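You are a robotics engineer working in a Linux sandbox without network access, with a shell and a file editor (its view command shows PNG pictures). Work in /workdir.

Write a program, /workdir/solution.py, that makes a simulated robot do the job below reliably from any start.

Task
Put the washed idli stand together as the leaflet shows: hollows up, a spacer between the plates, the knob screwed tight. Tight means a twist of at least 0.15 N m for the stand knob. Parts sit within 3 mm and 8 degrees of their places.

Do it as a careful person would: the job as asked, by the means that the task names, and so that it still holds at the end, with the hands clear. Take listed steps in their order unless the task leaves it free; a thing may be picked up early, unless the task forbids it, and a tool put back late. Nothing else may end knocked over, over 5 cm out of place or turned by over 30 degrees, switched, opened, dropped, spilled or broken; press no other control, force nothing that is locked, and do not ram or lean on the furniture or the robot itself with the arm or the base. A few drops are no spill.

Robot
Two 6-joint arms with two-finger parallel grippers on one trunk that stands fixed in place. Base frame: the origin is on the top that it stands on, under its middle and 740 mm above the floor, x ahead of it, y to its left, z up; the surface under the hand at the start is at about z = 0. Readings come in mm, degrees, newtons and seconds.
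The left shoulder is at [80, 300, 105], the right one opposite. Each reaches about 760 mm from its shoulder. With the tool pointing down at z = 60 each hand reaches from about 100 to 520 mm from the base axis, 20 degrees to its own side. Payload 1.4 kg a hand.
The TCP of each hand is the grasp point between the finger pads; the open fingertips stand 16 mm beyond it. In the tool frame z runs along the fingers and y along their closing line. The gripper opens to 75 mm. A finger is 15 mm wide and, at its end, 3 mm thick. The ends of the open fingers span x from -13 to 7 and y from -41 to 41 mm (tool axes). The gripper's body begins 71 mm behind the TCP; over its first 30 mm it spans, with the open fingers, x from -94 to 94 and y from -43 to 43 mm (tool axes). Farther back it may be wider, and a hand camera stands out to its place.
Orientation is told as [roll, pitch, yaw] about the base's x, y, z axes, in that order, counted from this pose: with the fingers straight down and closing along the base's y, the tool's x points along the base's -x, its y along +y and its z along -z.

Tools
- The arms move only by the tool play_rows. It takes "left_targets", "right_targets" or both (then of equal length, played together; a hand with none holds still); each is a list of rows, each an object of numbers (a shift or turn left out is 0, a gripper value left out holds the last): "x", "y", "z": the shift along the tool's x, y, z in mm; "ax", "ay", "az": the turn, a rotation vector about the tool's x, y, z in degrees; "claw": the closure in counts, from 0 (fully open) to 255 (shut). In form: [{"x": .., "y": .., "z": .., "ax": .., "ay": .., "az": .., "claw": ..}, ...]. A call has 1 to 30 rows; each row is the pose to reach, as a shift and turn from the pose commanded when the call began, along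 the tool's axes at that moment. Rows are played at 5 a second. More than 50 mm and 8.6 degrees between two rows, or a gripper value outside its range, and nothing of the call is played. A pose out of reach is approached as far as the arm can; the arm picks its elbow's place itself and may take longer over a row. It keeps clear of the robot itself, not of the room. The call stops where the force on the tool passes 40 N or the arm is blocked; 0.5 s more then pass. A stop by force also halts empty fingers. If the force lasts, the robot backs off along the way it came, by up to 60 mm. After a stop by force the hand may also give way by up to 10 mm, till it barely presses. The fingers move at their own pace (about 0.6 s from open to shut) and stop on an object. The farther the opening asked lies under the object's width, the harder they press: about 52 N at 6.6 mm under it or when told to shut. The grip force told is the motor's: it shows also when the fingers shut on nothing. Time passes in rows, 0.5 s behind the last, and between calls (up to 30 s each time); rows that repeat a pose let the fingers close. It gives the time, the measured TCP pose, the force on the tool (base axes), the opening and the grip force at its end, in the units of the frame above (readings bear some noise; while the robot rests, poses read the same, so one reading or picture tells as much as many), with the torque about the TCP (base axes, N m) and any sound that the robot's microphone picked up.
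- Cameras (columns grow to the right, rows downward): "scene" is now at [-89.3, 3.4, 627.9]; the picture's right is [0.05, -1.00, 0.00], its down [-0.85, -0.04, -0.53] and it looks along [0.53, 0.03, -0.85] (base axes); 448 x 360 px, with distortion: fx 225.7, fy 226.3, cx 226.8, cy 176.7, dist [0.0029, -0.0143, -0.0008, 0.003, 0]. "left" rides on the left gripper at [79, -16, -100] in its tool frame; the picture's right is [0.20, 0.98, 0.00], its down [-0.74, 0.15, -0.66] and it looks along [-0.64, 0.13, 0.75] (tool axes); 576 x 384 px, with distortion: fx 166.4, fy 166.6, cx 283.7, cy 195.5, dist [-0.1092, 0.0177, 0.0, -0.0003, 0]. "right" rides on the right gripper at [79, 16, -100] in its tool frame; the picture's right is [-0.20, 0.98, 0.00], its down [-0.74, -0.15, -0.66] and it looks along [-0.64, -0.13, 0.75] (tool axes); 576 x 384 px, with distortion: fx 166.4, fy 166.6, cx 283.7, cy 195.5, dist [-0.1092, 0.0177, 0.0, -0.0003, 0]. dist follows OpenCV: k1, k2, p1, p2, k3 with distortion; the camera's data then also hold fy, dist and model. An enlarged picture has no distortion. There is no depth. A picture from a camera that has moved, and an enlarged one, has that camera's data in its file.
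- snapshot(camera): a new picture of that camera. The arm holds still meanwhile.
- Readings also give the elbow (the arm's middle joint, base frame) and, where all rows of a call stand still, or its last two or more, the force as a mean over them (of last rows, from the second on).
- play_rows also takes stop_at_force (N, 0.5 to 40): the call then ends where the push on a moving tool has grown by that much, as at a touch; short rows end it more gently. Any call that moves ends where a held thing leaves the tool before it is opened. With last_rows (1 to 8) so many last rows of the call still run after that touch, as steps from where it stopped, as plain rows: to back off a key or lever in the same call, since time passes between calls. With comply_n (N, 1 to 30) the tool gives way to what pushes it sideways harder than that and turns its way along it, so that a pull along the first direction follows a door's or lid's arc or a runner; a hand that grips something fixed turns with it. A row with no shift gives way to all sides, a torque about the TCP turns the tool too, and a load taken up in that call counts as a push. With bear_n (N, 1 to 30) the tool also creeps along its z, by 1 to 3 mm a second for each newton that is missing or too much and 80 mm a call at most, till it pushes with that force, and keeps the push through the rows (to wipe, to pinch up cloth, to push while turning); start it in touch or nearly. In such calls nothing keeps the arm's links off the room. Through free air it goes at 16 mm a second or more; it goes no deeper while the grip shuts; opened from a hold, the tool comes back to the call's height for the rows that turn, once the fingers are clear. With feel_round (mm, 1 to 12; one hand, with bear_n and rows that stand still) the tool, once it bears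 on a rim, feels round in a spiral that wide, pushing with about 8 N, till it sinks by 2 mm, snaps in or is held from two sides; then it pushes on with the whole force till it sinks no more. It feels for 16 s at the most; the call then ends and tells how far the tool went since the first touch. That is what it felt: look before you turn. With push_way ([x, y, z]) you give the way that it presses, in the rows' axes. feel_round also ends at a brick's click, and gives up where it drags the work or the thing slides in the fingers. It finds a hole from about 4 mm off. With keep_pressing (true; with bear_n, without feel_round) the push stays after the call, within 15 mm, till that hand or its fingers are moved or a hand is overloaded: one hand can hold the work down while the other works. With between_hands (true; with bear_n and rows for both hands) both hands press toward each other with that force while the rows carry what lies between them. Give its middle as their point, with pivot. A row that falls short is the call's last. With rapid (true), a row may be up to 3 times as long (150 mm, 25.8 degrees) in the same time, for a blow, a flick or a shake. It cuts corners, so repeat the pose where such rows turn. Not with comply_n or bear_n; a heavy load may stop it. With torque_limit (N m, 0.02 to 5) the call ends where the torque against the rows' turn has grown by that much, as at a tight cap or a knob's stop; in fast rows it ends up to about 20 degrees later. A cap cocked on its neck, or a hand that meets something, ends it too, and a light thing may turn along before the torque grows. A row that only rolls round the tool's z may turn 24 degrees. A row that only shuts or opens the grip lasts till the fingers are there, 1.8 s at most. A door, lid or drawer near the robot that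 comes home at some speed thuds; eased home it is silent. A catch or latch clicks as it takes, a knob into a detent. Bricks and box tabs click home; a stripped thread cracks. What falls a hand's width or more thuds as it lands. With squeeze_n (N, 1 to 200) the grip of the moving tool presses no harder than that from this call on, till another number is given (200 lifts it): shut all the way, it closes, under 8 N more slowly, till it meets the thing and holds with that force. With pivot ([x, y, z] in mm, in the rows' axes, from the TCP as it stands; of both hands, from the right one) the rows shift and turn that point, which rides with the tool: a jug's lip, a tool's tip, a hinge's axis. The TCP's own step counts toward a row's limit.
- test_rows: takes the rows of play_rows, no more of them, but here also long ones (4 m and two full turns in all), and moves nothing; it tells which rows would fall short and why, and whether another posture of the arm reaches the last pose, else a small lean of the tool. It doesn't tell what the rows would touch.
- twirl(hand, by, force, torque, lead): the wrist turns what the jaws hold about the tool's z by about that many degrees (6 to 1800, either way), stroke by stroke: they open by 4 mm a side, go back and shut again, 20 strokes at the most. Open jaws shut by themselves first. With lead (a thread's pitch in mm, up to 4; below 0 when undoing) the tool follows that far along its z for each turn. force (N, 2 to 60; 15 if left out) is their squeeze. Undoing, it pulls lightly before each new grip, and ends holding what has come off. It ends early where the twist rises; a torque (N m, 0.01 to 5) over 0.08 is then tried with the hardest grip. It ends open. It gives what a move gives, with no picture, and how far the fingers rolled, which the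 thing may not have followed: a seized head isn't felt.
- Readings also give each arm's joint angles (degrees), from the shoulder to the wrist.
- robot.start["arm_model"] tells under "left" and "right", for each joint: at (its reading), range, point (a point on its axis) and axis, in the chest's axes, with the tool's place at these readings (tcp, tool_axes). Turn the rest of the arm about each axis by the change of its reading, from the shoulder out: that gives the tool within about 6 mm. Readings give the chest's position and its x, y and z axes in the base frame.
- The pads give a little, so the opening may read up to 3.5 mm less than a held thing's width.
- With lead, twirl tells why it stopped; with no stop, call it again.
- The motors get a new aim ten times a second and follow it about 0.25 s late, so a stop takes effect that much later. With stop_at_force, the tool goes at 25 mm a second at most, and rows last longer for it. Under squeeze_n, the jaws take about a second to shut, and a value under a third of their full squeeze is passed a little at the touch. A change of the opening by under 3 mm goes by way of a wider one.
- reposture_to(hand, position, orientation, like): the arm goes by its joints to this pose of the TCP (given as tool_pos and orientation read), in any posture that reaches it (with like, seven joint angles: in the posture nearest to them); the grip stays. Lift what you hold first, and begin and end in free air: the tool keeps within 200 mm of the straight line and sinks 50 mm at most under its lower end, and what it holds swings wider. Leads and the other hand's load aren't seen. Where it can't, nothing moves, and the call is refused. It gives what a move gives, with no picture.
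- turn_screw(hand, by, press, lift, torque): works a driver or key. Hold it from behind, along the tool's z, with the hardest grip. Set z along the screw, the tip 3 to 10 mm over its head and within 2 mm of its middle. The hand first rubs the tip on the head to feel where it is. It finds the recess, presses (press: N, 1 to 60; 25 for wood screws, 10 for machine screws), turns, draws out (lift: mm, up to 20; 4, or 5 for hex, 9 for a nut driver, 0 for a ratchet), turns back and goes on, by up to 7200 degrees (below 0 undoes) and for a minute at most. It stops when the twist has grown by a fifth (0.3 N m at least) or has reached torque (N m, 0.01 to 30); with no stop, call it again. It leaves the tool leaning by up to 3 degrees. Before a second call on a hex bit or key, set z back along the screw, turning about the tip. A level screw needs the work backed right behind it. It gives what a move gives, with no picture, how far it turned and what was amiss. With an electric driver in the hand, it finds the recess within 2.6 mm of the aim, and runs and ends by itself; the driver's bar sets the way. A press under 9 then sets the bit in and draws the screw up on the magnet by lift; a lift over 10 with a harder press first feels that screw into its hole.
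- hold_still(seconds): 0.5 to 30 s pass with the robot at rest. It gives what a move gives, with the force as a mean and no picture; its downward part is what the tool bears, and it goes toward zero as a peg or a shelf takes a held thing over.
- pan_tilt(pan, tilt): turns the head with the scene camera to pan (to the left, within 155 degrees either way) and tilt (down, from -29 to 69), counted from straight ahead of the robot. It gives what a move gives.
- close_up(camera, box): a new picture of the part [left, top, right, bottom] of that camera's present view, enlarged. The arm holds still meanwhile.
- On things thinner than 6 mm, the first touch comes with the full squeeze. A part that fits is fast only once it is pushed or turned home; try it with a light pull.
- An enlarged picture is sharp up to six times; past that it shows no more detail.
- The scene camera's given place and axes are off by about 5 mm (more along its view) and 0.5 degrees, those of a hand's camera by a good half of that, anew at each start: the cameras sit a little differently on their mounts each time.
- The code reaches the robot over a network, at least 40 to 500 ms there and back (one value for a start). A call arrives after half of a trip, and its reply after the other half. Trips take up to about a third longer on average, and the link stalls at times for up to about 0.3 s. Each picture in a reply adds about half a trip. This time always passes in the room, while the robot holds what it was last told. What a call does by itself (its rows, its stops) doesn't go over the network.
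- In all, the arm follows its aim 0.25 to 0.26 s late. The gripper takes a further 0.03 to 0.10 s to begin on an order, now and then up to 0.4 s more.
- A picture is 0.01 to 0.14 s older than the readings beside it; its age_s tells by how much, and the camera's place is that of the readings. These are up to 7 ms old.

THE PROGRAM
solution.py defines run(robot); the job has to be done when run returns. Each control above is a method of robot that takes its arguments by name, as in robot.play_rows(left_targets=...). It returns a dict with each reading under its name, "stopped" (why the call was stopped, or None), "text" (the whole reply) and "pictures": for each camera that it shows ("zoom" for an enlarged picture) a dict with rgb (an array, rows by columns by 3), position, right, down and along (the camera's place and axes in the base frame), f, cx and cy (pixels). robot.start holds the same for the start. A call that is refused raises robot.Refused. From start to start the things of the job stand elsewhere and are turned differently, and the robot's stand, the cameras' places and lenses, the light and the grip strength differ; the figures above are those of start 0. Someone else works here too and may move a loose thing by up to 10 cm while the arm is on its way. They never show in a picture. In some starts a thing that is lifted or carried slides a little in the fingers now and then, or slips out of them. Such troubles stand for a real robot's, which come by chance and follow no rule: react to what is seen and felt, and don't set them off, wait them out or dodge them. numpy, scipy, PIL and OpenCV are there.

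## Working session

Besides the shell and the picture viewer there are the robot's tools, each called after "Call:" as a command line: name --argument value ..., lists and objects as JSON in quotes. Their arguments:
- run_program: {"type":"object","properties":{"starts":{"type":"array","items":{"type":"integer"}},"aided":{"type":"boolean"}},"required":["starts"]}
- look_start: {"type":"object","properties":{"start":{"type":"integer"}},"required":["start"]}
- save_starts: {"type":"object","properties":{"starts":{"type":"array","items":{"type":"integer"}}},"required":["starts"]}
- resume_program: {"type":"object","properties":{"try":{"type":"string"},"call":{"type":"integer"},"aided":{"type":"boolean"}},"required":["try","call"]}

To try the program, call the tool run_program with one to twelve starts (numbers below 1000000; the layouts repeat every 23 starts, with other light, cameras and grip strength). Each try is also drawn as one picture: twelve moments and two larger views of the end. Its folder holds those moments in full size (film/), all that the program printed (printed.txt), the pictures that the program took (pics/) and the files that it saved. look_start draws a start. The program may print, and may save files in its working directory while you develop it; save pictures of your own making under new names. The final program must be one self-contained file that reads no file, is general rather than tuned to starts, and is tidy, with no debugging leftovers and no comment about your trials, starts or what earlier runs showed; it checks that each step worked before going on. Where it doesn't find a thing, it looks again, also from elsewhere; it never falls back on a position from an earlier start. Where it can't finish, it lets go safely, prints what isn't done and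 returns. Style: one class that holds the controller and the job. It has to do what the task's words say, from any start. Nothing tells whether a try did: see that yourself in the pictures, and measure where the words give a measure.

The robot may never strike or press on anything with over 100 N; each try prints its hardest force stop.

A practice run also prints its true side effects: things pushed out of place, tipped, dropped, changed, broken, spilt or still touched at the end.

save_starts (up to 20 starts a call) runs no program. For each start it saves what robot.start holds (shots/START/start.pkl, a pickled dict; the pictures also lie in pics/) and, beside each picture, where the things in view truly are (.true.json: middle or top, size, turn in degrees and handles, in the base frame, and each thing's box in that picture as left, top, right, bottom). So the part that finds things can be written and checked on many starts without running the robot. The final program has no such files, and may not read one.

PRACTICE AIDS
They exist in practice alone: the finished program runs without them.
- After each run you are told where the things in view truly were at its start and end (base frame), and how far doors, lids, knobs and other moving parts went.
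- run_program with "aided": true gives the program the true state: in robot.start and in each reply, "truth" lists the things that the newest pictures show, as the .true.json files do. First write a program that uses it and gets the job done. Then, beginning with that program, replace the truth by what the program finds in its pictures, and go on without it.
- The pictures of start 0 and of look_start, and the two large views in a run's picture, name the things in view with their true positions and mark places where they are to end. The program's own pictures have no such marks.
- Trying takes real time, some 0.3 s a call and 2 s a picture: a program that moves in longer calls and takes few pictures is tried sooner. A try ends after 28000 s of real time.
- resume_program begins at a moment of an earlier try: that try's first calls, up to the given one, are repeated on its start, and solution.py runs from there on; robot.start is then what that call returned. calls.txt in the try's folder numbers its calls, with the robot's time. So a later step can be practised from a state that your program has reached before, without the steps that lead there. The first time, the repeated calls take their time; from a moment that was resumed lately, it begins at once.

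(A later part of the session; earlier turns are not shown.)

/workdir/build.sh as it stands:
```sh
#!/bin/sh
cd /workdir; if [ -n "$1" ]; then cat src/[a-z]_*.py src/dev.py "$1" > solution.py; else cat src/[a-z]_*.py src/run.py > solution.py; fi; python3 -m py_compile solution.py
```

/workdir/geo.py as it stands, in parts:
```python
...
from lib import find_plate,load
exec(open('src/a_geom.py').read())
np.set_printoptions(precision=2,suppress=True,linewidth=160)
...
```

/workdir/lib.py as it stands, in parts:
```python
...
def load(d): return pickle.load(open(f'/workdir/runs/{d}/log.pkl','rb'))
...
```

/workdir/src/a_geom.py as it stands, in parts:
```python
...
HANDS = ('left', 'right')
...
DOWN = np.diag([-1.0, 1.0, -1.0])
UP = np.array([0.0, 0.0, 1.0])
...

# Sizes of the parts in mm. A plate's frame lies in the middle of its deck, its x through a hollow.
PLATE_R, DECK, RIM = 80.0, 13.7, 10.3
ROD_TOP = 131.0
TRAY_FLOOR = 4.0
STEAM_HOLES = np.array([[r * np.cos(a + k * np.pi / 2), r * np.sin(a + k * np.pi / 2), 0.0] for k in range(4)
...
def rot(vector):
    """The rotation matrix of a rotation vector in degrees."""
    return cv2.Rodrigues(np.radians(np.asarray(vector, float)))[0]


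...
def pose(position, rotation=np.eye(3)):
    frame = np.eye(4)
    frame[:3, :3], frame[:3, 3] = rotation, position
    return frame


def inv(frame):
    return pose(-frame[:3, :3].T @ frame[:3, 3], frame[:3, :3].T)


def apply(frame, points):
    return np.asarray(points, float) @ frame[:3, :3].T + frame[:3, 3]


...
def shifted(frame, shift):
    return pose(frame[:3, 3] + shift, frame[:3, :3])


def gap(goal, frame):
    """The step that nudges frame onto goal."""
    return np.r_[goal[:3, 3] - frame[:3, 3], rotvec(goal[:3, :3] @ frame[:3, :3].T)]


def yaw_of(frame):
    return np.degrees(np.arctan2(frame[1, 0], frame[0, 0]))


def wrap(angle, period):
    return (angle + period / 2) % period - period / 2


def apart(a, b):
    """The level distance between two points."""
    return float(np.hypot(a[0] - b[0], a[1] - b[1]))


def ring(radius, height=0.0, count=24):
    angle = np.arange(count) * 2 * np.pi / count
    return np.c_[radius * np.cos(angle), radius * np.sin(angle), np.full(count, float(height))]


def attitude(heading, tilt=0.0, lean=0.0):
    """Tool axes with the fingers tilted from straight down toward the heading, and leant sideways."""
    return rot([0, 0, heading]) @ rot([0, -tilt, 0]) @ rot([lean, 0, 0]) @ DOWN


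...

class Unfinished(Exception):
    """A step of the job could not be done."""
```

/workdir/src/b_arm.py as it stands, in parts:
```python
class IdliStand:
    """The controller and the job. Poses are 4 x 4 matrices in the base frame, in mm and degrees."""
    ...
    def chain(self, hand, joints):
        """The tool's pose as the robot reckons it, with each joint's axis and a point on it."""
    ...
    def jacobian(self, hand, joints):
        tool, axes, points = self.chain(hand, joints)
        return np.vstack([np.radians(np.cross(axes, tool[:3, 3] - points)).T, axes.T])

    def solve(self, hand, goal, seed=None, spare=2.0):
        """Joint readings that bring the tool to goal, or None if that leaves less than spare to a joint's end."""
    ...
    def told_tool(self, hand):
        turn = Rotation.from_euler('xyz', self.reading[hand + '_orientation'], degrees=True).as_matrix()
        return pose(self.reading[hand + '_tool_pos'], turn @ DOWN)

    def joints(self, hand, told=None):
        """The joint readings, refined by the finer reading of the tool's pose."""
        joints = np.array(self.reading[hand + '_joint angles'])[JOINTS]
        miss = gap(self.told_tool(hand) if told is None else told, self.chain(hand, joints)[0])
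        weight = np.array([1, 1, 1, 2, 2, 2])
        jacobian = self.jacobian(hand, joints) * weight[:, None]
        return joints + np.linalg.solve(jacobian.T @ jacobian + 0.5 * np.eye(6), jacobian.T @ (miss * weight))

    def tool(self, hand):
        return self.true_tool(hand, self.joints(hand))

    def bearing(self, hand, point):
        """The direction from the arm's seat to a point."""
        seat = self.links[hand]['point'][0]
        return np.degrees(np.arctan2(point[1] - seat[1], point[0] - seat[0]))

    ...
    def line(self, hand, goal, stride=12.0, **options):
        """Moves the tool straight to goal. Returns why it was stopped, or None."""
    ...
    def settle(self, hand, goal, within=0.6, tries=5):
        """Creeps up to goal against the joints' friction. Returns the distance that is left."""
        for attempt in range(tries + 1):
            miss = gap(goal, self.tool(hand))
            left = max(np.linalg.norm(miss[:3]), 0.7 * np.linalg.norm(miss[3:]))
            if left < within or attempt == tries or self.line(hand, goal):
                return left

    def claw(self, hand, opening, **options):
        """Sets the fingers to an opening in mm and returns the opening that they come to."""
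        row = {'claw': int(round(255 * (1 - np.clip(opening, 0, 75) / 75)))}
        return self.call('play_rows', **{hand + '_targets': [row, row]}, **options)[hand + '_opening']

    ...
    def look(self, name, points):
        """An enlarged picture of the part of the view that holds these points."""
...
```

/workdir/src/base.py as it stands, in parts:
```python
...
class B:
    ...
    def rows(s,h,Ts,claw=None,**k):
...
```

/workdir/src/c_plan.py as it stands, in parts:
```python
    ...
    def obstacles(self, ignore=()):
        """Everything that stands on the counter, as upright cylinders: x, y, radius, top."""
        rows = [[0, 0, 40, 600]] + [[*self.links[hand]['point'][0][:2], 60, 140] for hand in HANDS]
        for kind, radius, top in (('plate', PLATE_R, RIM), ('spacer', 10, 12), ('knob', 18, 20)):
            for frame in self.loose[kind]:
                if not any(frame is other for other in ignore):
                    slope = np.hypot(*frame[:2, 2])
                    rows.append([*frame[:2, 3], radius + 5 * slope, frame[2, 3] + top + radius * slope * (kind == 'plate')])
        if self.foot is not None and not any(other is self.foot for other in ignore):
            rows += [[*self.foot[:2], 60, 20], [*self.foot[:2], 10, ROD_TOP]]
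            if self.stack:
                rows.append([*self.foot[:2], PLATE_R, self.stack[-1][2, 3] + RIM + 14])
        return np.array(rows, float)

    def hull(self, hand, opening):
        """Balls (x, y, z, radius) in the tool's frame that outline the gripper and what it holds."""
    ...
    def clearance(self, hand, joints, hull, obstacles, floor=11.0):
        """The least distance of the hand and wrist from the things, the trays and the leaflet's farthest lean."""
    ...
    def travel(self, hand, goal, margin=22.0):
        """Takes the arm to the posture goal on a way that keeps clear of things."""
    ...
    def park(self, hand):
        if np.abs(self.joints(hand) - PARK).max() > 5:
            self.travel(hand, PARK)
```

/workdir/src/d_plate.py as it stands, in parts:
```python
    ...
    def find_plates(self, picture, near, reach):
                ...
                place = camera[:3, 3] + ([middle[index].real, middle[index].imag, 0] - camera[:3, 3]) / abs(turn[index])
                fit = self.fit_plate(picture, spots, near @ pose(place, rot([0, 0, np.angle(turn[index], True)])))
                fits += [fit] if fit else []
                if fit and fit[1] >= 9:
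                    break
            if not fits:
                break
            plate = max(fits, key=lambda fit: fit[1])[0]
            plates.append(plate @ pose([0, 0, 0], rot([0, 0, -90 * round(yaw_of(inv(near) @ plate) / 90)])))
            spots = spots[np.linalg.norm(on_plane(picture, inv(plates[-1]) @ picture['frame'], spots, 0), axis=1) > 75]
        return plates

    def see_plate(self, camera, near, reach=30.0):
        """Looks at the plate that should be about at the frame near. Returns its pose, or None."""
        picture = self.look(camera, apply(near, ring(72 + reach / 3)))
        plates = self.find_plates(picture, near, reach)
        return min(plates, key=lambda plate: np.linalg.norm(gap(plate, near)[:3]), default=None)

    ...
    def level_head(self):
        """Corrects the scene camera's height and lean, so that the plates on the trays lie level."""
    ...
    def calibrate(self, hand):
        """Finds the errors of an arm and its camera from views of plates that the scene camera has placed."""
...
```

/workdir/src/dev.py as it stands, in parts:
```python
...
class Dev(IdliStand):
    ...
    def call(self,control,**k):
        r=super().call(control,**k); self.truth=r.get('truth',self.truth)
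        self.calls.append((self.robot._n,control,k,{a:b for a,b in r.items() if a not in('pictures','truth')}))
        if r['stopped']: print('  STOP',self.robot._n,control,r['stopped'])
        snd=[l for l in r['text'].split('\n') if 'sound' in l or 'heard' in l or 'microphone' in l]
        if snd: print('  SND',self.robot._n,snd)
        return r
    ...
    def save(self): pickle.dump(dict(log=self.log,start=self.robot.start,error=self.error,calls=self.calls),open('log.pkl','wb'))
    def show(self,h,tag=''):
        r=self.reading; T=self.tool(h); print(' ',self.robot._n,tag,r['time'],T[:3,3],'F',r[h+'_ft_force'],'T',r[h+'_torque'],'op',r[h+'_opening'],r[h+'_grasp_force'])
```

```bash
cd /workdir && head -c 4200 runs/009_start1/printed.txt; cat > an5.py <<'E'
import sys,pickle,numpy as np
exec(''.join(open(f).read() for f in sorted(__import__('glob').glob('/workdir/src/[a-z]_*.py'))))
np.set_printoptions(precision=2,suppress=True,linewidth=190)
L=pickle.load(open(f'runs/{sys.argv[1]}/log.pkl','rb'))
class R: start=L['start']
s=IdliStand(R); h='left'
C=s.told_tool(h); qc=s.joints(h); q0=qc.copy()
def ik(T,q):
    for _ in range(30): 
        d=np.linalg.solve(s.jacobian(h,q),gap(T,s.chain(h,q)[0])); q=q+d*min(1,20/np.abs(d).max())
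    return q
for n,c,k,r in L['calls']:
    if 'left_tool_pos' not in r: continue
    s.reading=r
    if h+'_targets' in k:
        row=k[h+'_targets'][-1]; v=np.array([row.get(a,0) for a in ('x','y','z','ax','ay','az')])
        C=C@pose(v[:3],rot(v[3:])); q=s.joints(h); qn=ik(C,q)
        if n>int(sys.argv[2]) and n<int(sys.argv[3]): print(n,len(k[h+'_targets']),'cmd',qn-qc,'got',q-q0,'off',q-qn)
        qc=qn; q0=q
E
python3 an5.py 009_start1 30 100
```

```text
[[-6.88  1.89  1.4 ]
 [-8.55  1.66  1.75]
 [-6.85  1.28  1.81]
 [-9.26  1.65  1.71]] [array([ 0.05, -0.06]), array([0.01, 0.02]), array([-0.04, -0.04]), array([0.02, 0.03])]
scale 0.9998232116756651 [-0.18-0.11j -0.15+0.31j  0.12-0.02j  0.2 -0.18j]
True
hand sees [ 0.22 -0.06 -0.01 -0.19 -0.12 -0.  ]
1.305850331547174
  41 down 56.2 [308.23 291.16  34.32] F [1.8, -0.4, -0.2] T [0.02, -0.01, 0.0] op 15.9 0.1
before [-0.34 -0.15  0.17  0.07  0.01  0.02]
  43 shut 57.6 [308.03 290.96  34.07] F [0.8, 0.4, 0.3] T [0.07, 0.02, 0.03] op 3.2 49.7
shut [-1.61  1.08  0.04  0.02  0.04 -1.44]
  45 lift 59.4 [306.84 291.25  79.55] F [0.6, 0.1, -1.4] T [0.09, -0.03, 0.01] op 3.2 49.9
lifted [-1.68  1.04 -0.   -0.02  0.02 -1.43] [ 0.39 -0.03]
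[47.38 32.17 51.55 74.38 88.17 -0.2 ]
  47 over 63.5 [356.12 -22.24 174.43] F [-1.2, 1.6, -2.4] T [0.09, -0.09, 0.04] op 3.2 50.5
scene [-1.57 -0.29 -0.18  0.34  0.   -0.08] [0.68 2.22 6.38]
1.0951158803605687
scene [-0.21 -0.45 -1.13  0.08 -0.11 -0.05] [-0.78  0.27  9.2 ]
0.2591285577333166
scene [ 0.34  0.24 -0.29 -0.02  0.06  0.01] [0.56 0.18 3.45]
1.6006826781863626
scene [0.42 0.63 1.77]
hand [ 0.98  0.09  1.5  -0.31  0.04  0.05]
  65 [ 0.51 -0.4   1.15] 74.5 [355.62 -23.87 153.  ] F [0.7, -1.3, 0.3] T [0.06, -0.04, -0.03] op 3.2 49.7
     [ 0.72 -0.05  1.13 -0.19 -0.07  0.26]
  67 [-0.65 -0.43  0.39] 75.4 [354.57 -24.07 150.36] F [-0.4, 0.3, -1.4] T [0.08, -0.08, -0.01] op 3.2 50.4
     [ 0.32  0.35  0.67 -0.    0.08  0.27]
  69 [0.14 0.75 0.13] 76.3 [355.65 -23.21 148.08] F [-3.4, 2.5, -2.7] T [0.01, -0.09, 0.02] op 3.2 50.2
     [ 0.36  0.71  0.84  0.1   0.16 -0.05]
  71 [-0.04 -0.04 -1.37] 77.3 [355.39 -23.91 144.59] F [-2.2, 2.2, -2.7] T [0.13, -0.09, -0.02] op 3.2 50.0
     [ 0.21  0.75 -1.06  0.17  0.13 -0.05]
  73 [ 0.08 -0.52  0.36] 78.2 [355.49 -24.4  144.44] F [1.1, -0.7, -1.3] T [0.03, -0.05, -0.03] op 3.2 50.0
     [ 0.64  0.32  0.6  -0.05 -0.07 -0.05]
  75 [-0.52  0.7  -0.51] 79.1 [354.92 -23.22 139.57] F [1.1, -0.7, 0.3] T [0.09, -0.04, -0.01] op 3.2 50.0
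     [-0.07  1.17 -0.38  0.08  0.16 -0.06]
  78 [ 0.96 -0.6   1.4 ] 80.6 [356.01 -24.01 119.25] F [4.5, -3.6, 2.1] T [0.1, -0.1, -0.01] op 3.2 50.4
  79 [-0.14 -1.21 -1.4 ] 81.8 [355.07 -24.79  96.45] F [1.6, -2.0, 0.1] T [0.06, -0.02, 0.02] op 3.2 50.1
  80 [-0.26 -0.01  3.9 ] 82.9 [355.07 -23.77  81.87] F [1.6, -1.4, 0.3] T [0.08, -0.08, 0.02] op 3.2 49.8
  81 [-0.09 -0.6   2.13] 84.1 [355.16 -24.3   65.21] F [0.7, -1.1, -0.4] T [0.07, -0.08, 0.02] op 3.2 49.4
  82 [ 0.17 -0.05  0.69] 84.9 [355.49 -23.85  58.77] F [-0.1, -1.0, -0.1] T [0.1, -0.03, 0.0] op 3.2 49.7
  83 [ 0.51 -0.1  -0.42] 85.7 [355.81 -23.86  53.65] F [2.3, -3.8, -0.3] T [0.06, -0.04, 0.08] op 3.2 49.3
  84 [ 0.47  0.09 -0.02] 86.5 [355.82 -23.68  50.94] F [1.3, -1.1, 0.1] T [0.09, -0.03, 0.0] op 3.2 49.7
  85 [-0.66 -0.56  1.57] 87.3 [354.76 -24.46  49.67] F [-0.1, -0.7, 1.2] T [0.08, 0.01, -0.01] op 3.2 49.9
scene [ 0.87  1.63  0.89 -0.15  0.17  0.13] [296.22 -75.14  32.46]
seated [296.28 -75.24  32.62] [ 0.27  0.97 32.62] [ 0.08 -0.02] -29.981708037210478
hand [ 0.72 -0.65  1.22 -0.29 -0.1   0.  ]
hand sees [-0.17  1.26  0.19 -0.01 -0.14  0.09]
0.980642162839023
  101 down 102.2 [436.51 405.49  35.52] F [0.2, -0.1, 0.0] T [-0.02, 0.01, 0.01] op 12.2 0.1
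before [ 0.28 -0.63 -0.38  0.07  0.03 -0.07]
  103 shut 103.4 [436.33 405.29  34.8 ] F [1.3, -0.8, 2.0] T [-0.03, 0.13, 0.09] op 1.9 50.0
shut [-1.69  0.39 -0.3   0.09 -0.   -1.74]
  105 lift 105.1 [435.21 405.34  75.83] F [0.2, -0.6, -1.9] T [0.06, -0.07, -0.03] op 1.9 50.1
lifted [-2.28  0.95 -1.19  0.57  0.09 -1.98] [ 1.18 -0.53]
[48.17 29.55 54.69 83.68 94.56 35.11]
  107 over 110.1 [315.08   0.22 177.88] F [2.6, -2.2, 0.9] T [0.08, 0.02, -0.05] op 1.9 49.9
scene [-0.07  0.59 -1.58  0.39  0.03 -0.  ] [-0.82  1.63  8.36]
1.2124247358965152
scene [-1.02 -0.89 -0.32  0.16 -0.2  -0.11] [-0.83 -0.46 11.  ]
1.4221359858111091
scene [-0.03  0.05  0.05  0.    0.01 -0.06] [ 0.8  -0.11  5.55]
0.4096159481486788
scene [ 0.35  0.45 -0.33]
hand [ 0.43 -0.72  1.67 -0.25  0.02  0.  ]
  129 [-0.01  0.12  0.85] 124.1 [316.65   2.01 153.16] F [2.9, -3.0, 0.5] T [0.13, 0.03, 0.01] op 1.9 50.0
     [-0.12  0.16  0.86  0.05 31 9 cmd [-36.05  -5.31  11.1  -22.93 -37.03 -71.49] got [-35.92  -4.77  11.07 -22.79 -36.97 -71.53] off [ 0.05  0.24 -0.2   0.31  0.2   0.13]
33 3 cmd [-0.25  1.03  6.03 -7.81 -0.31 -0.05] got [-0.05  0.92  5.67 -7.48 -0.22 -0.03] off [ 0.25  0.13 -0.57  0.64  0.29  0.14]
34 1 cmd [-0.21  0.21  0.76 -0.83 -0.08 -0.02] got [-0.3   0.25  0.95 -1.1  -0.01 -0.12] off [ 0.16  0.17 -0.38  0.37  0.37  0.05]
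35 1 cmd [ 0.08 -0.07 -0.17  0.27 -0.08  0.08] got [-0.16  0.02 -0.01 -0.02 -0.33 -0.05] off [-0.09  0.27 -0.21  0.09  0.11 -0.09]
36 1 cmd [ 0.25 -0.09 -0.16  0.28  0.26  0.15] got [ 0.33 -0.14  0.04  0.07  0.17  0.21] off [-0.02  0.22 -0.01 -0.13  0.02 -0.02]
37 1 cmd [-0.07  0.08 -0.24  0.24  0.08 -0.07] got [-0.05 -0.    0.   -0.    0.    0.04] off [ 0.    0.14  0.23 -0.38 -0.06  0.1 ]
38 1 cmd [-0.03  0.09 -0.24  0.24  0.07 -0.13] got [-0.08  0.02 -0.07  0.18 -0.08 -0.08] off [-0.04  0.07  0.41 -0.44 -0.2   0.14]
39 3 cmd [ 0.05  0.88  1.8  -2.73  0.16 -0.04] got [-0.17  0.51  1.27 -2.01  0.01 -0.04] off [-0.25 -0.3  -0.12  0.28 -0.35  0.14]
40 1 cmd [ 0.22  0.47  0.71 -1.01  0.15  0.  ] got [ 0.39  0.79  0.53 -0.79  0.36 -0.07] off [-0.08  0.03 -0.3   0.5  -0.13  0.08]
41 1 cmd [-0.17 -0.32  0.17 -0.2  -0.22  0.08] got [-0.14 -0.1   0.28 -0.47 -0.11 -0.  ] off [-0.06  0.25 -0.19  0.23 -0.02 -0.  ]
43 2 cmd [ 0. -0.  0. -0.  0.  0.] got [ 0.01 -0.21  0.26 -0.25 -0.05  0.03] off [-0.05  0.04  0.07 -0.02 -0.07  0.02]
45 5 cmd [ 0.03 -2.85 -9.49 12.35  0.01  0.03] got [ 0.06 -2.55 -8.76 11.77  0.16 -0.  ] off [-0.03  0.33  0.81 -0.6   0.07 -0.01]
47 15 cmd [ 46.99  45.74 -75.26  28.05   6.45  17.43] got [ 46.78  45.52 -75.29  28.36   6.7   17.1 ] off [-0.24  0.11  0.78 -0.29  0.32 -0.34]
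49 1 cmd [-0.17 -1.18  3.81 -3.   -0.97  0.28] got [ 0.05 -0.6   3.71 -2.67 -0.39  0.24] off [-0.02  0.69  0.68  0.04  0.9  -0.38]
50 1 cmd [-0.23 -0.65  0.23 -0.44 -0.57  0.05] got [-0.1  -0.32 -0.18  0.04 -0.65 -0.09] off [ 0.11  1.02  0.28  0.51  0.82 -0.53]
51 1 cmd [-0.13 -0.28  0.3  -0.4   0.07  0.14] got [-0.09 -0.3   0.15 -0.48 -0.02  0.21] off [ 0.15  1.    0.13  0.43  0.73 -0.45]
52 1 cmd [-0.03 -0.    0.19  0.05  0.1  -0.07] got [ 0.01 -0.09  0.14 -0.06  0.04  0.09] off [ 0.19  0.91  0.09  0.33  0.68 -0.3 ]
53 1 cmd [-0.04  0.09  0.04  0.1   0.06 -0.17] got [-0.1  -0.41  0.81 -0.29 -0.05 -0.09] off [ 0.13  0.41  0.86 -0.07  0.58 -0.22]
55 1 cmd [-0.05 -0.43  2.84 -2.27 -0.05 -0.08] got [ 0.02 -0.37  2.2  -1.72  0.01  0.02] off [ 0.19  0.46  0.22  0.47  0.64 -0.12]
56 1 cmd [-0.08 -0.03  0.59 -0.51 -0.07 -0.1 ] got [-0.08 -0.01  0.61 -0.52  0.01  0.02] off [0.19 0.48 0.24 0.46 0.71 0.  ]
58 1 cmd [ 0.09 -0.38  1.4  -1.09  0.01 -0.07] got [-0.02  0.02  1.01 -0.95 -0.01 -0.01] off [ 0.09  0.88 -0.15  0.6   0.69  0.06]
59 1 cmd [ 0.1  -0.44  0.46 -0.19  0.02 -0.06] got [ 0.03 -0.21  0.3  -0.04  0.01  0.02] off [ 0.02  1.11 -0.31  0.76  0.69  0.14]
60 1 cmd [ 0.07 -0.15  0.01 -0.03  0.01 -0.08] got [ 0.1  -0.26  0.32 -0.26 -0.01 -0.28] off [ 0.04  1.01 -0.    0.53  0.67 -0.06]
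61 1 cmd [-0.02  0.08 -0.27  0.2   0.03  0.2 ] got [ 0.01 -0.03  0.05  0.    0.    0.01] off [ 0.07  0.89  0.31  0.34  0.64 -0.25]
62 1 cmd [-0.03  0.14 -0.36  0.23  0.02  0.19] got [-0.04  0.06 -0.58  0.39  0.02  0.05] off [ 0.06  0.81  0.09  0.49  0.63 -0.39]
65 1 cmd [ 0.01 -0.1   0.97 -0.75  0.    0.13] got [-0.05 -0.22  0.96 -0.83 -0.05  0.33] off [-0.01  0.7   0.07  0.42  0.57 -0.19]
67 1 cmd [ 0.07  0.01  0.64 -0.42  0.07 -0.19] got [ 0.16  0.03  0.52 -0.25  0.11  0.05] off [ 0.08  0.72 -0.04  0.59  0.62  0.04]
69 1 cmd [-0.1  -0.13  0.76 -0.68 -0.07 -0.24] got [-0.2  -0.    0.52 -0.41 -0.18 -0.46] off [-0.02  0.85 -0.28  0.86  0.51 -0.18]
71 1 cmd [ 0.11 -0.29  0.95 -0.84  0.14  0.23] got [ 0.1  -0.12  0.99 -0.86  0.07  0.17] off [-0.04  1.02 -0.24  0.84  0.44 -0.24]
73 1 cmd [ 0.01 -0.28  0.59 -0.48  0.06  0.04] got [ 0.07 -0.29  0.53 -0.57  0.08 -0.03] off [ 0.01  1.01 -0.29  0.75  0.46 -0.31]
75 1 cmd [-0.05 -0.25  1.38 -1.   -0.03  0.08] got [-0.05 -0.4   1.71 -1.12 -0.01 -0.04] off [ 0.02  0.85  0.04  0.63  0.48 -0.43]
78 3 cmd [ 0.03 -0.67  5.97 -5.37  0.    0.15] got [-0.09 -0.6   5.59 -5.13 -0.04  0.38] off [-0.1   0.92 -0.34  0.88  0.43 -0.2 ]
79 3 cmd [ 0.11 -0.35  5.35 -4.96  0.05 -0.23] got [ 0.17 -0.43  5.84 -5.51 -0.01 -0.02] off [-0.04  0.85  0.15  0.33  0.38  0.01]
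80 3 cmd [-0.05  0.15  3.95 -3.96  0.06 -0.2 ] got [-0.06 -0.16  3.56 -3.46 -0.   -0.25] off [-0.05  0.53 -0.23  0.82  0.32 -0.03]
81 3 cmd [ 0.01  0.71  3.2  -3.67  0.06  0.04] got [ 0.08  0.22  3.51 -3.96  0.11  0.07] off [ 0.01  0.05  0.09  0.54  0.36 -0.01]
82 1 cmd [-0.08  0.57  0.72 -0.86 -0.08 -0.04] got [-0.07  0.56  0.57 -0.7  -0.02 -0.06] off [ 0.02  0.04 -0.07  0.69  0.42 -0.03]
83 1 cmd [-0.01  0.16  0.84 -0.97 -0.05  0.03] got [-0.03  0.13  0.99 -1.22 -0.01 -0.02] off [-0.    0.01  0.08  0.44  0.46 -0.08]
84 1 cmd [ 0.02  0.13  0.39 -0.39 -0.03  0.05] got [-0.05  0.07  0.51 -0.58 -0.1  -0.04] off [-0.07 -0.05  0.2   0.25  0.39 -0.17]
85 1 cmd [ 0.08  0.17  0.39 -0.44  0.09  0.1 ] got [ 0.21  0.11  0.11 -0.12  0.13  0.09] off [ 0.06 -0.11 -0.08  0.57  0.44 -0.18]
87 2 cmd [ 0.  0. -0.  0.  0.  0.] got [-0.06 -0.    0.01 -0.   -0.    0.03] off [ 0.   -0.11 -0.07  0.56  0.44 -0.15]
88 4 cmd [-0.06 -0.97 -7.68  8.67 -0.04 -0.06] got [-0.11 -0.4  -7.33  7.84 -0.09 -0.01] off [-0.05  0.46  0.28 -0.26  0.39 -0.09]
91 16 cmd [-62.89  -2.98   5.17   6.93  -1.8  -10.15] got [-62.67  -2.92   4.55   7.17  -1.94  -9.9 ] off [ 0.17  0.52 -0.34 -0.03  0.25  0.16]
93 3 cmd [-0.3   0.35  6.16 -6.8   0.33 -0.3 ] got [-0.38  0.07  6.2  -6.42  0.21 -0.18] off [ 0.09  0.24 -0.3   0.35  0.14  0.27]
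94 1 cmd [ 0.07  0.36  0.3  -0.81  0.08 -0.15] got [ 0.07  0.05  0.11 -0.54 -0.2  -0.2 ] off [ 0.09 -0.07 -0.49  0.63 -0.14  0.22]
95 1 cmd [ 0.    0.29  0.22 -0.3   0.31  0.07] got [-0.05  0.32  0.37 -0.51  0.19 -0.16] off [ 0.03 -0.04 -0.34  0.42 -0.26 -0.01]
96 1 cmd [ 0.06 -0.03 -0.15  0.22  0.12  0.22] got [-0.07 -0.06  0.02 -0.04 -0.04 -0.05] off [-0.09 -0.07 -0.17  0.17 -0.43 -0.28]
97 1 cmd [ 0.12  0.06 -0.22  0.29  0.15  0.28] got [ 0.15 -0.05  0.    0.03  0.55  0.53] off [-0.06 -0.19  0.05 -0.1  -0.03 -0.03]
98 1 cmd [-0.03  0.11 -0.21  0.25 -0.4  -0.24] got [-0.05  0.02 -0.01  0.06 -0.41 -0.05] off [-0.08 -0.27  0.25 -0.3  -0.04  0.17]
99 3 cmd [ 0.02  0.57  1.63 -2.13  0.01 -0.2 ] got [ 0.1   0.55  1.03 -1.38  0.1  -0.12] off [ 0.   -0.29 -0.35  0.45  0.05  0.25]/workdir/an5.py:10: RuntimeWarning: divide by zero encountered in scalar divide
  d=np.linalg.solve(s.jacobian(h,q),gap(T,s.chain(h,q)[0])); q=q+d*min(1,20/np.abs(d).max())
```

```bash
cd /workdir
cat > off.py <<'E'
import sys,pickle,glob,json,time,numpy as np
exec(''.join(open(f).read() for f in sorted(glob.glob('/workdir/src/[a-z]_*.py'))))
np.set_printoptions(precision=2,suppress=True,linewidth=190)
def load(d): return pickle.load(open(f'/workdir/runs/{d}/log.pkl','rb'))
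def stand(start):
    class R: pass
    R.start=start; return IdliStand(R)
def shot(n):
    st=pickle.load(open(f'/workdir/shots/{n}/start.pkl','rb')); T={}
    for f in glob.glob(f'/workdir/shots/{n}/pics/*.true.json'):
        for t in json.load(open(f))['things']: T[tuple(t['centre'])]=t
    return st,list(T.values())
def prep(p):
    p=dict(p); p['colour']=p['rgb'].astype(np.float32); p['grey']=p['colour'].mean(2); return p
E
cat > t1.py <<'E'
from off import *
st,T=shot(0); s=stand(st); print(s.links['left']['range'])
t0=time.time(); n=0
for k in range(23):
    st,T=shot(k); f=np.array([t['centre'] for t in T if 'foot' in t['name']][0])
    out=[]
    for h in HANDS:
        r=apart(f,s.links[h]['point'][0]); o=f'{h[0]} r{r:.0f}:'
        if r<560:
          for tilt in (0,10,20,30,40):
            ok=[]
            for d in range(-120,121,15):
                R=attitude(s.bearing(h,f)+d,tilt); n+=1
                ok.append(s.solve(h,pose(np.r_[f[:2],160]-R@[1.5,0,9],R),spare=3) is not None)
            o+=' %d:%s'%(tilt,sum(ok)*15)
        out.append(o.ljust(48))
    print(k,f[:2],*out,[ (t['centre'][:2],t['yaw']) for t in T if 'tray' in t['name']])
print((time.time()-t0)/n)
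E
python3 t1.py
```

```text
[[-148.  173.]
 [ -88.  118.]
 [   2.  175.]
 [ -88.   88.]
 [   2.  178.]
 [-118.  118.]]
0 [442.  57.] l r453: 0:0 10:0 20:75 30:135 40:135             r r523: 0:0 10:0 20:0 30:45 40:105               [([314.0, -264.0], -82.0), ([351.0, 383.0], -95.0)]
1 [304. -78.] l r450: 0:0 10:0 20:75 30:135 40:135             r r330: 0:0 10:135 20:165 30:165 40:165          [([370.0, 270.0], -90.0), ([343.0, -351.0], -87.0)]
2 [160.  13.] l r304: 0:0 10:165 20:165 30:165 40:165          r r329: 0:0 10:135 20:165 30:165 40:165          [([320.0, -320.0], -90.0), ([305.0, 308.0], -94.0)]
3 [170. -24.] l r342: 0:0 10:135 20:165 30:165 40:165          r r297: 0:0 10:165 20:165 30:165 40:165          [([370.0, 270.0], -90.0), ([343.0, -306.0], -92.0)]
4 [362. 124.] l r350: 0:0 10:135 20:165 30:165 40:165          r r521: 0:0 10:0 20:0 30:45 40:105               [([318.0, -259.0], -92.0), ([317.0, 393.0], -98.0)]
5 [300. -93.] l r461: 0:0 10:0 20:75 30:105 40:135             r r317: 0:0 10:165 20:165 30:165 40:165          [([357.0, 308.0], -92.0), ([339.0, -374.0], -83.0)]
6 [395. -74.] l r502: 0:0 10:0 20:0 30:75 40:105               r r404: 0:0 10:0 20:135 30:135 40:135            [([319.0, 248.0], -92.0), ([334.0, -414.0], -96.0)]
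7 [ 366. -127.] l r526: 0:0 10:0 20:0 30:15 40:105               r r352: 0:0 10:135 20:165 30:165 40:165          [([342.0, 301.0], -94.0), ([307.0, -392.0], -89.0)]
8 [376. -60.] l r479: 0:0 10:0 20:0 30:105 40:135              r r397: 0:0 10:0 20:135 30:135 40:135            [([320.0, 270.0], -90.0), ([320.0, -370.0], -90.0)]
9 [425.  83.] l r425: 0:0 10:0 20:105 30:135 40:135            r r529: 0:0 10:0 20:0 30:0 40:105                [([323.0, -216.0], -88.0), ([357.0, 513.0], -88.0)]
10 [385.  74.] l r396: 0:0 10:0 20:135 30:135 40:135            r r496: 0:0 10:0 20:0 30:105 40:135              [([351.0, 365.0], -93.0), ([325.0, -273.0], -82.0)]
11 [ 260. -126.] l r471: 0:0 10:0 20:15 30:105 40:135             r r265: 0:0 10:165 20:165 30:165 40:165          [([365.0, 183.0], -91.0), ([315.0, -413.0], -94.0)]
12 [185. -63.] l r384: 0:0 10:45 20:135 30:135 40:165           r r268: 0:0 10:165 20:165 30:165 40:165          [([345.0, 268.0], -85.0), ([332.0, -349.0], -77.0)]
13 [ 273. -122.] l r473: 0:0 10:0 20:15 30:105 40:135             r r278: 0:0 10:165 20:165 30:165 40:165          [([347.0, 234.0], -91.0), ([349.0, -445.0], -84.0)]
14 [225.  72.] l r282: 0:0 10:165 20:165 30:165 40:165          r r407: 0:0 10:0 20:135 30:135 40:135            [([319.0, -226.0], -90.0), ([320.0, 420.0], -90.0)]
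15 [261. -92.] l r441: 0:0 10:0 20:105 30:135 40:135            r r289: 0:0 10:165 20:165 30:165 40:165          [([355.0, 232.0], -87.0), ([353.0, -362.0], -89.0)]
16 [169.  30.] l r291: 0:0 10:165 20:165 30:165 40:165          r r348: 0:0 10:135 20:165 30:165 40:165          [([310.0, 301.0], -90.0), ([304.0, -319.0], -96.0)]
17 [155. -50.] l r363: 0:0 10:105 20:135 30:165 40:165          r r267: 0:0 10:165 20:165 30:165 40:165          [([320.0, 270.0], -90.0), ([320.0, -370.0], -90.0)]
18 [307. 131.] l r300: 0:0 10:165 20:165 30:165 40:165          r r497: 0:0 10:0 20:0 30:75 40:135               [([364.0, 372.0], -92.0), ([329.0, -226.0], -83.0)]
19 [403. -57.] l r495: 0:0 10:0 20:0 30:105 40:135              r r420: 0:0 10:0 20:105 30:135 40:135            [([370.0, 270.0], -90.0), ([370.0, -370.0], -90.0)]
20 [276. 134.] l r273: 0:0 10:165 20:165 30:165 40:165          r r485: 0:0 10:0 20:0 30:105 40:135              [([344.0, -277.0], -94.0), ([370.0, 370.0], -90.0)]
21 [447. -85.] l r546: 0:0 10:0 20:0 30:0 40:75                 r r443: 0:0 10:0 20:105 30:135 40:135            [([370.0, -320.0], -90.0), ([347.0, 350.0], -80.0)]
22 [216. -81.] l r412: 0:0 10:0 20:135 30:135 40:135            r r269: 0:0 10:165 20:165 30:165 40:165          [([320.0, 212.0], -90.0), ([322.0, -452.0], -88.0)]
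0.005270706784084935
```

```bash
cd /workdir && python3 - <<'E'
s=open('src/a_geom.py').read()
s=s.replace("""# Sizes of the parts in mm. A plate's frame lies in the middle of its deck, its x through a hollow.
PLATE_R, DECK, RIM = 80.0, 13.7, 10.3
ROD_TOP = 131.0
""","""ORDER = ('plate', 'spacer') * 3 + ('plate', 'knob')

# Sizes of the parts in mm. A plate's frame lies in the middle of its deck, its x through a hollow;
# the frames of a spacer and of the knob lie at half their height.
PLATE_R, DECK, RIM = 80.0, 13.7, 10.3
BELOW = {'plate': DECK, 'spacer': 12.0, 'knob': 19.5}
MOUTH = {'plate': 3.0, 'spacer': 12.0, 'knob': 19.5}
WIDTH = {'plate': 3.0, 'spacer': 18.0, 'knob': 34.0}
COLLAR_TOP, ROD_TOP, PITCH = 29.7, 131.0, 1.25
""")
s=s.replace('''def gap(goal, frame):''','''def turned(frame, angle):
    """The frame turned about its own z."""
    return frame @ pose([0, 0, 0], rot([0, 0, angle]))


def slope(frame):
    """The angle between the frame's z and straight up."""
    return float(np.degrees(np.arccos(np.clip(frame[2, 2], -1, 1))))


def gap(goal, frame):''')
s=s.replace('''class Unfinished(Exception):
    """A step of the job could not be done."""
''','''class Unfinished(Exception):
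    """The job cannot be finished."""


class Mishap(Unfinished):
    """A step went wrong and may be tried anew."""
''')
open('src/a_geom.py','w').write(s)
s=open('src/d_plate.py').read()
s=s.replace("plates.append(plate @ pose([0, 0, 0], rot([0, 0, -90 * round(yaw_of(inv(near) @ plate) / 90)])))","plates.append(turned(plate, -90 * round(yaw_of(inv(near) @ plate) / 90)))")
open('src/d_plate.py','w').write(s)
s=open('src/c_plan.py').read()
s=s.replace("""                    slope = np.hypot(*frame[:2, 2])
                    rows.append([*frame[:2, 3], radius + 5 * slope, frame[2, 3] + top + radius * slope * (kind == 'plate')])""","""                    lean = np.hypot(*frame[:2, 2])
                    rows.append([*frame[:2, 3], radius + 5 * lean, frame[2, 3] + top + radius * lean * (kind == 'plate')])""")
s=s.replace("""            rows += [[*self.foot[:2], 60, 20], [*self.foot[:2], 10, ROD_TOP]]
            if self.stack:
                rows.append([*self.foot[:2], PLATE_R, self.stack[-1][2, 3] + RIM + 14])
""","""            rows += [[*self.foot[:2], 60, 20], [*self.foot[:2], 10, ROD_TOP]]
            if self.stack:
                rows.append([*self.foot[:2], PLATE_R, self.top_plate()[2, 3] + RIM])
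            if len(self.stack) == len(ORDER):
                rows.append([*self.foot[:2], 18, self.stack[-1][2, 3] + 20])
""")
open('src/c_plan.py','w').write(s)
E
cat > src/g_carry.py <<'E'
    # ---- carrying parts ----

    def top_plate(self):
        return self.stack[(len(self.stack) - 1) // 2 * 2]

    def seat(self, kind):
        """Where the next part belongs on the stand."""
        if not self.stack:
            return pose([*self.foot[:2], COLLAR_TOP + MOUTH[kind]])
        below = self.top_plate()
        height = below[2, 3] + MOUTH[kind] + (2 * BELOW['spacer'] if kind == 'plate' else 0)
        return pose([*self.foot[:2], height], rot([0, 0, yaw_of(below) + 45]))

    @staticmethod
    def grips(kind):
        """The ways to hold a part, as poses of the tool in its frame, each with its tilt."""
        for tilt in (14, 22, 30, 38) if kind == 'plate' else (22, 30, 38):
            axes = attitude(0, tilt)
            if kind == 'plate':
                yield from ((tilt, pose([0, side * 78, 7.5] - axes @ [2.5, 0, 11], axes)) for side in (-1, 1))
            else:
                yield tilt, pose([0, 0, 8 if kind == 'spacer' else 9] - axes @ [1.5, 0, 9], axes)

    def ease(self, hand, tool, rise, hull, obstacles):
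        """A score for how well the arm works between this pose and one higher by rise; -inf if it cannot."""
        heading = yaw_of(tool @ pose([0, 0, 0], DOWN))
        if abs(wrap(heading - self.bearing(hand, tool[:3, 3]), 360)) > 115:
            return -np.inf
        high = self.solve(hand, shifted(tool, rise * UP), spare=3)
        low = None if high is None else self.solve(hand, tool, high, spare=3)
        if low is None:
            return -np.inf
        room = min(self.clearance(hand, joints, hull, obstacles, floor=3) for joints in (low, high))
        if room < 2.5:
            return -np.inf
        spare = min(self.spare(hand, joints) for joints in (low, high))
        return min(spare, 12) / 8 + min(room, 20) / 10 - (low[5] / 90) ** 2 - ((low[4] - 90) / 50) ** 2

    def plan(self, hand, kind, part, target, on_stand):
        """The best grip for carrying a part to target: its score, the grip and the part's pose at the end."""
        rise = ROD_TOP + 14 + BELOW[kind] - target[2, 3] if on_stand else 45
        period = 9 if kind == 'plate' and on_stand and self.stack else 1
        hull = self.hull(hand, WIDTH[kind] + 16)
        around_part = self.obstacles([part])
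        around_target = self.obstacles([part, self.foot] if on_stand else [part])
        away = (target - self.head)[:2, 3] / apart(target[:3, 3], self.head[:3, 3])
        steps = np.arange(36)
        best = -np.inf, None, None
        for tilt, grip in self.grips(kind):
            tools = [turned(target, 10 * step) @ grip for step in steps]
            puts = np.array([self.ease(hand, tool, rise, hull, around_target) for tool in tools])
            if kind == 'plate':
                puts += [np.clip((tool - target)[:2, 3] @ away / 40, -2, 0.5) for tool in tools]
            if puts.max() == -np.inf:
                continue
            picks = np.array([self.ease(hand, turned(part, 10 * step) @ grip, 45, hull, around_part) for step in steps])
            scores = np.where((steps[:, None] - steps) % period, -np.inf, picks[:, None] + puts - tilt / 25)
            pick, put = np.unravel_index(scores.argmax(), scores.shape)
            if scores.max() > best[0]:
                best = scores.max(), turned(np.eye(4), 10 * pick) @ grip, turned(target, 10 * (put - pick))
        return best

    def reach(self, hand, goal, **options):
        stopped = self.line(hand, goal, **options)
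        if stopped:
            raise Mishap(f'the {hand} hand was stopped: {stopped}')

    def fly(self, hand, goal):
        joints = self.solve(hand, goal, spare=0.5)
        if joints is None:
            raise Mishap(f'the {hand} arm cannot reach where it should')
        self.travel(hand, joints)

    def holds(self, hand, kind):
        return -2.5 < self.reading[hand + '_opening'] - WIDTH[kind] < 3

    def carried(self, hand):
        """The pose of the part in the hand."""
        return self.tool(hand) @ self.held[hand][1]

    def bring(self, hand, goal):
        """The tool's pose that has the part in the hand at goal."""
        return goal @ inv(self.held[hand][1])

    def pick(self, hand, kind, part, grip):
        """Takes a loose part and lifts it."""
        self.claw(hand, WIDTH[kind] + 14)
        self.fly(hand, shifted(part @ grip, 45 * UP))
        seen = self.see(kind, hand, part)
        if seen is None or np.abs(gap(seen, part)).max() > 8:
            raise Mishap(f'the {kind} is no longer where it was')
        goal = seen @ grip
        self.reach(hand, shifted(goal, 18 * UP))
        self.settle(hand, shifted(goal, 16 * UP), within=1.2, tries=2)
        self.reach(hand, shifted(goal, 2 * UP), stride=5, stop_at_force=14)
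        self.settle(hand, goal, within=1.0, tries=3)
        seen = self.see(kind, hand, seen)
        if seen is None or np.abs(gap(seen @ grip, self.tool(hand))).max() > 4:
            raise Mishap(f'the {kind} is not between the fingers')
        self.claw(hand, 0)
        if not self.holds(hand, kind):
            raise Mishap(f'the fingers missed the {kind}')
        self.held[hand] = kind, inv(self.tool(hand)) @ seen
        self.loose[kind] = [other for other in self.loose[kind] if other is not part]
        self.reach(hand, shifted(goal, 35 * UP))
        self.check_grip(hand)

    def check_grip(self, hand):
        """Makes sure that the part is still held, and measures how it sits in the fingers."""
        kind = self.held[hand][0]
        if not self.holds(hand, kind):
            self.held[hand] = None
            raise Mishap(f'the {kind} slipped out of the fingers')
        for camera in ('scene', hand) if kind == 'plate' else (hand,):
            seen = self.see(kind, camera, self.carried(hand))
            if seen is not None:
                self.held[hand] = kind, inv(self.tool(hand)) @ seen
                return
        raise Mishap(f'the {kind} cannot be made out in the fingers')

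    def locate_stand(self, *cameras):
        """Measures the stand's place with the first camera that sees it. Returns whether one did."""
        for camera in cameras:
            if self.stack:
                seen = self.see('plate', camera, self.top_plate())
            else:
                seen = self.see('foot', camera, pose(self.foot))
            if seen is not None:
                if self.stack:
                    self.stack[(len(self.stack) - 1) // 2 * 2] = seen
                self.foot = seen[:3, 3] * [1, 1, 0]
                return True
        return False

    def thread(self, hand, kind, target):
        """Brings the held part over the rod and lowers its bore onto the tip."""
        def over(height):
            return self.bring(hand, pose([*self.foot[:2], ROD_TOP + MOUTH[kind] + height], target[:3, :3]))

        self.fly(hand, over(BELOW[kind] - MOUTH[kind] + 14))
        self.check_grip(hand)
        for _ in range(4):
            self.settle(hand, over(7), within=1.5, tries=2)
            if kind != 'plate' and not self.locate_stand(hand, 'scene'):
                raise Mishap('the stand is no longer where it was')
            self.check_grip(hand)
            self.settle(hand, over(3), within=0.7)
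            for height in (-1, -5, -10):
                self.reach(hand, over(height), stride=2)
            self.check_grip(hand)
            if self.carried(hand)[2, 3] < ROD_TOP + MOUTH[kind] - 5:
                return
            self.reach(hand, over(14), stride=5)
        raise Mishap(f'the {kind} does not go onto the rod')

    def lower(self, hand, kind, target):
        """Slides the threaded part down to its seat and lets go of it."""
        def level(height):
            return self.bring(hand, pose([*self.foot[:2], target[2, 3] + height], target[:3, :3]))

        way = self.carried(hand)[2, 3] - target[2, 3]
        for height in np.linspace(way, 5, int(way / 20) + 2)[1:]:
            self.reach(hand, level(height), stride=6)
        self.check_grip(hand)
        self.settle(hand, level(1), within=1.2, tries=3)
        self.claw(hand, WIDTH[kind] + 14)
        self.held[hand] = None
        self.reach(hand, shifted(self.tool(hand), (30 if kind == 'plate' else way + 20) * UP))
E
cat > exp5.py <<'E'
class D(Dev):
    off={}
    def see(s,kind,camera,near,reach=30.):
        s.tag=kind+':'+s.phase
        if kind=='plate':
            P=s.see_plate(camera,near,reach)
            if P is not None:
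                t=min(s.tr('plate'),key=lambda t:np.linalg.norm(s.mine(t)-P[:3,3]),default=None)
                if t is not None and s.phase=='thread' and camera!='scene': s.off[camera]=P[:3,3]-s.mine(t); print('   off',s.off[camera])
            return P
        s.look(camera,apply(near,np.r_[ring(70),ring(10,135)] if kind=='foot' else np.r_[ring(WIDTH[kind]+2,-BELOW[kind]),ring(WIDTH[kind]+2,BELOW[kind])]))
        s.log[-1]['near']=near
        ts=s.tr(kind)
        if not ts: return near
        t=min(ts,key=lambda t:np.linalg.norm(s.mine(t)-near[:3,3])); p=s.mine(t)
        if kind=='foot': return pose(p*[1,1,0])
        if np.linalg.norm(p-near[:3,3])>15: print('  far',t); return near
        if s.phase=='thread': p=p+s.off.get(camera,0)
        print('   ',kind,p-near[:3,3],t['tilt'])
        return pose(p,near[:3,:3])
    def mine(s,t):
        c=np.polyval(s.k,t['centre'][0]+1j*t['centre'][1]); return np.array([c.real,c.imag,t['centre'][2]+(1.7 if 'plate' in t['name'] else -0.4 if 'knob' in t['name'] else 0)])
def run(robot):
    s=D(robot)
    try: go(s)
    finally: s.save()
def go(s):
    for h in HANDS: s.park(h)
    s.call('snapshot',camera='scene'); T=s.truth
    tr=lambda n:[t for t in T if n in t['name']]
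    tp=[np.array(t['centre'],float) for t in tr('plate')]
    s.loose['plate']=[s.see_plate('scene',pose(p)) for p in tp]; s.level_head()
    s.k=np.polyfit(np.array(tp)@[1,1j,0],np.array([p[:3,3] for p in s.loose['plate']])@[1,1j,0],1); s.error['k']=s.k
    s.foot=s.mine(tr('foot')[0])*[1,1,0]
    for n in('spacer','knob'): s.loose[n]=[pose(s.mine(t)) for t in tr(n)]
    for h in HANDS: print(s.calibrate(h)); s.park(h)
    for kind in ORDER:
        s.phase='stand'; s.locate_stand('scene'); seat=s.seat(kind)
        hands=HANDS if kind!='knob' else ('right',)
        (sc,grip,target),h,part=max(((s.plan(h,kind,p,seat,True),h,p) for p in s.loose[kind] for h in hands if apart(p[:3,3],s.links[h]['point'][0])<600),key=lambda e:e[0][0])
        print(s.robot._n,kind,h,part[:3,3],'score %.1f tilt %.0f'%(sc,180-slope(grip)))
        s.phase='pick'; s.pick(h,kind,part,grip); s.show(h,'lifted')
        s.phase='thread'
        if kind=='knob': break
        s.thread(h,kind,target); s.show(h,'threaded')
        s.lower(h,kind,target); s.stack.append(target); s.show(h,'let go')
        s.phase='seated'
        if kind=='spacer': s.see(kind,h,target)
        s.park(h)
        P=s.see(kind,'scene',target); print('seated',gap(P,target))
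        s.stack[-1]=P
    over=lambda z: s.bring(h,pose([*s.foot[:2],ROD_TOP+19.5+z],target[:3,:3]))
    s.fly(h,over(14)); s.settle(h,over(7),1.5,2); s.locate_stand(h); s.check_grip(h); s.settle(h,over(3),0.7); s.show(h,'over')
    s.error['state']=dict(n=s.robot._n,held=dict(s.held),foot=s.foot,stack=s.stack,head_error=s.head_error,target=target,off=s.off)
    for z in (0,-2,-4,-6,-8,-10):
        s.line(h,over(z),stride=2); s.show(h,s.carried(h)[2,3]-19.5)
        if s.carried(h)[2,3]-19.5-131-z>3.5: break
    s.see('knob',h,s.carried(h))
E
./build.sh exp5.py
```

```text
(no output)
```

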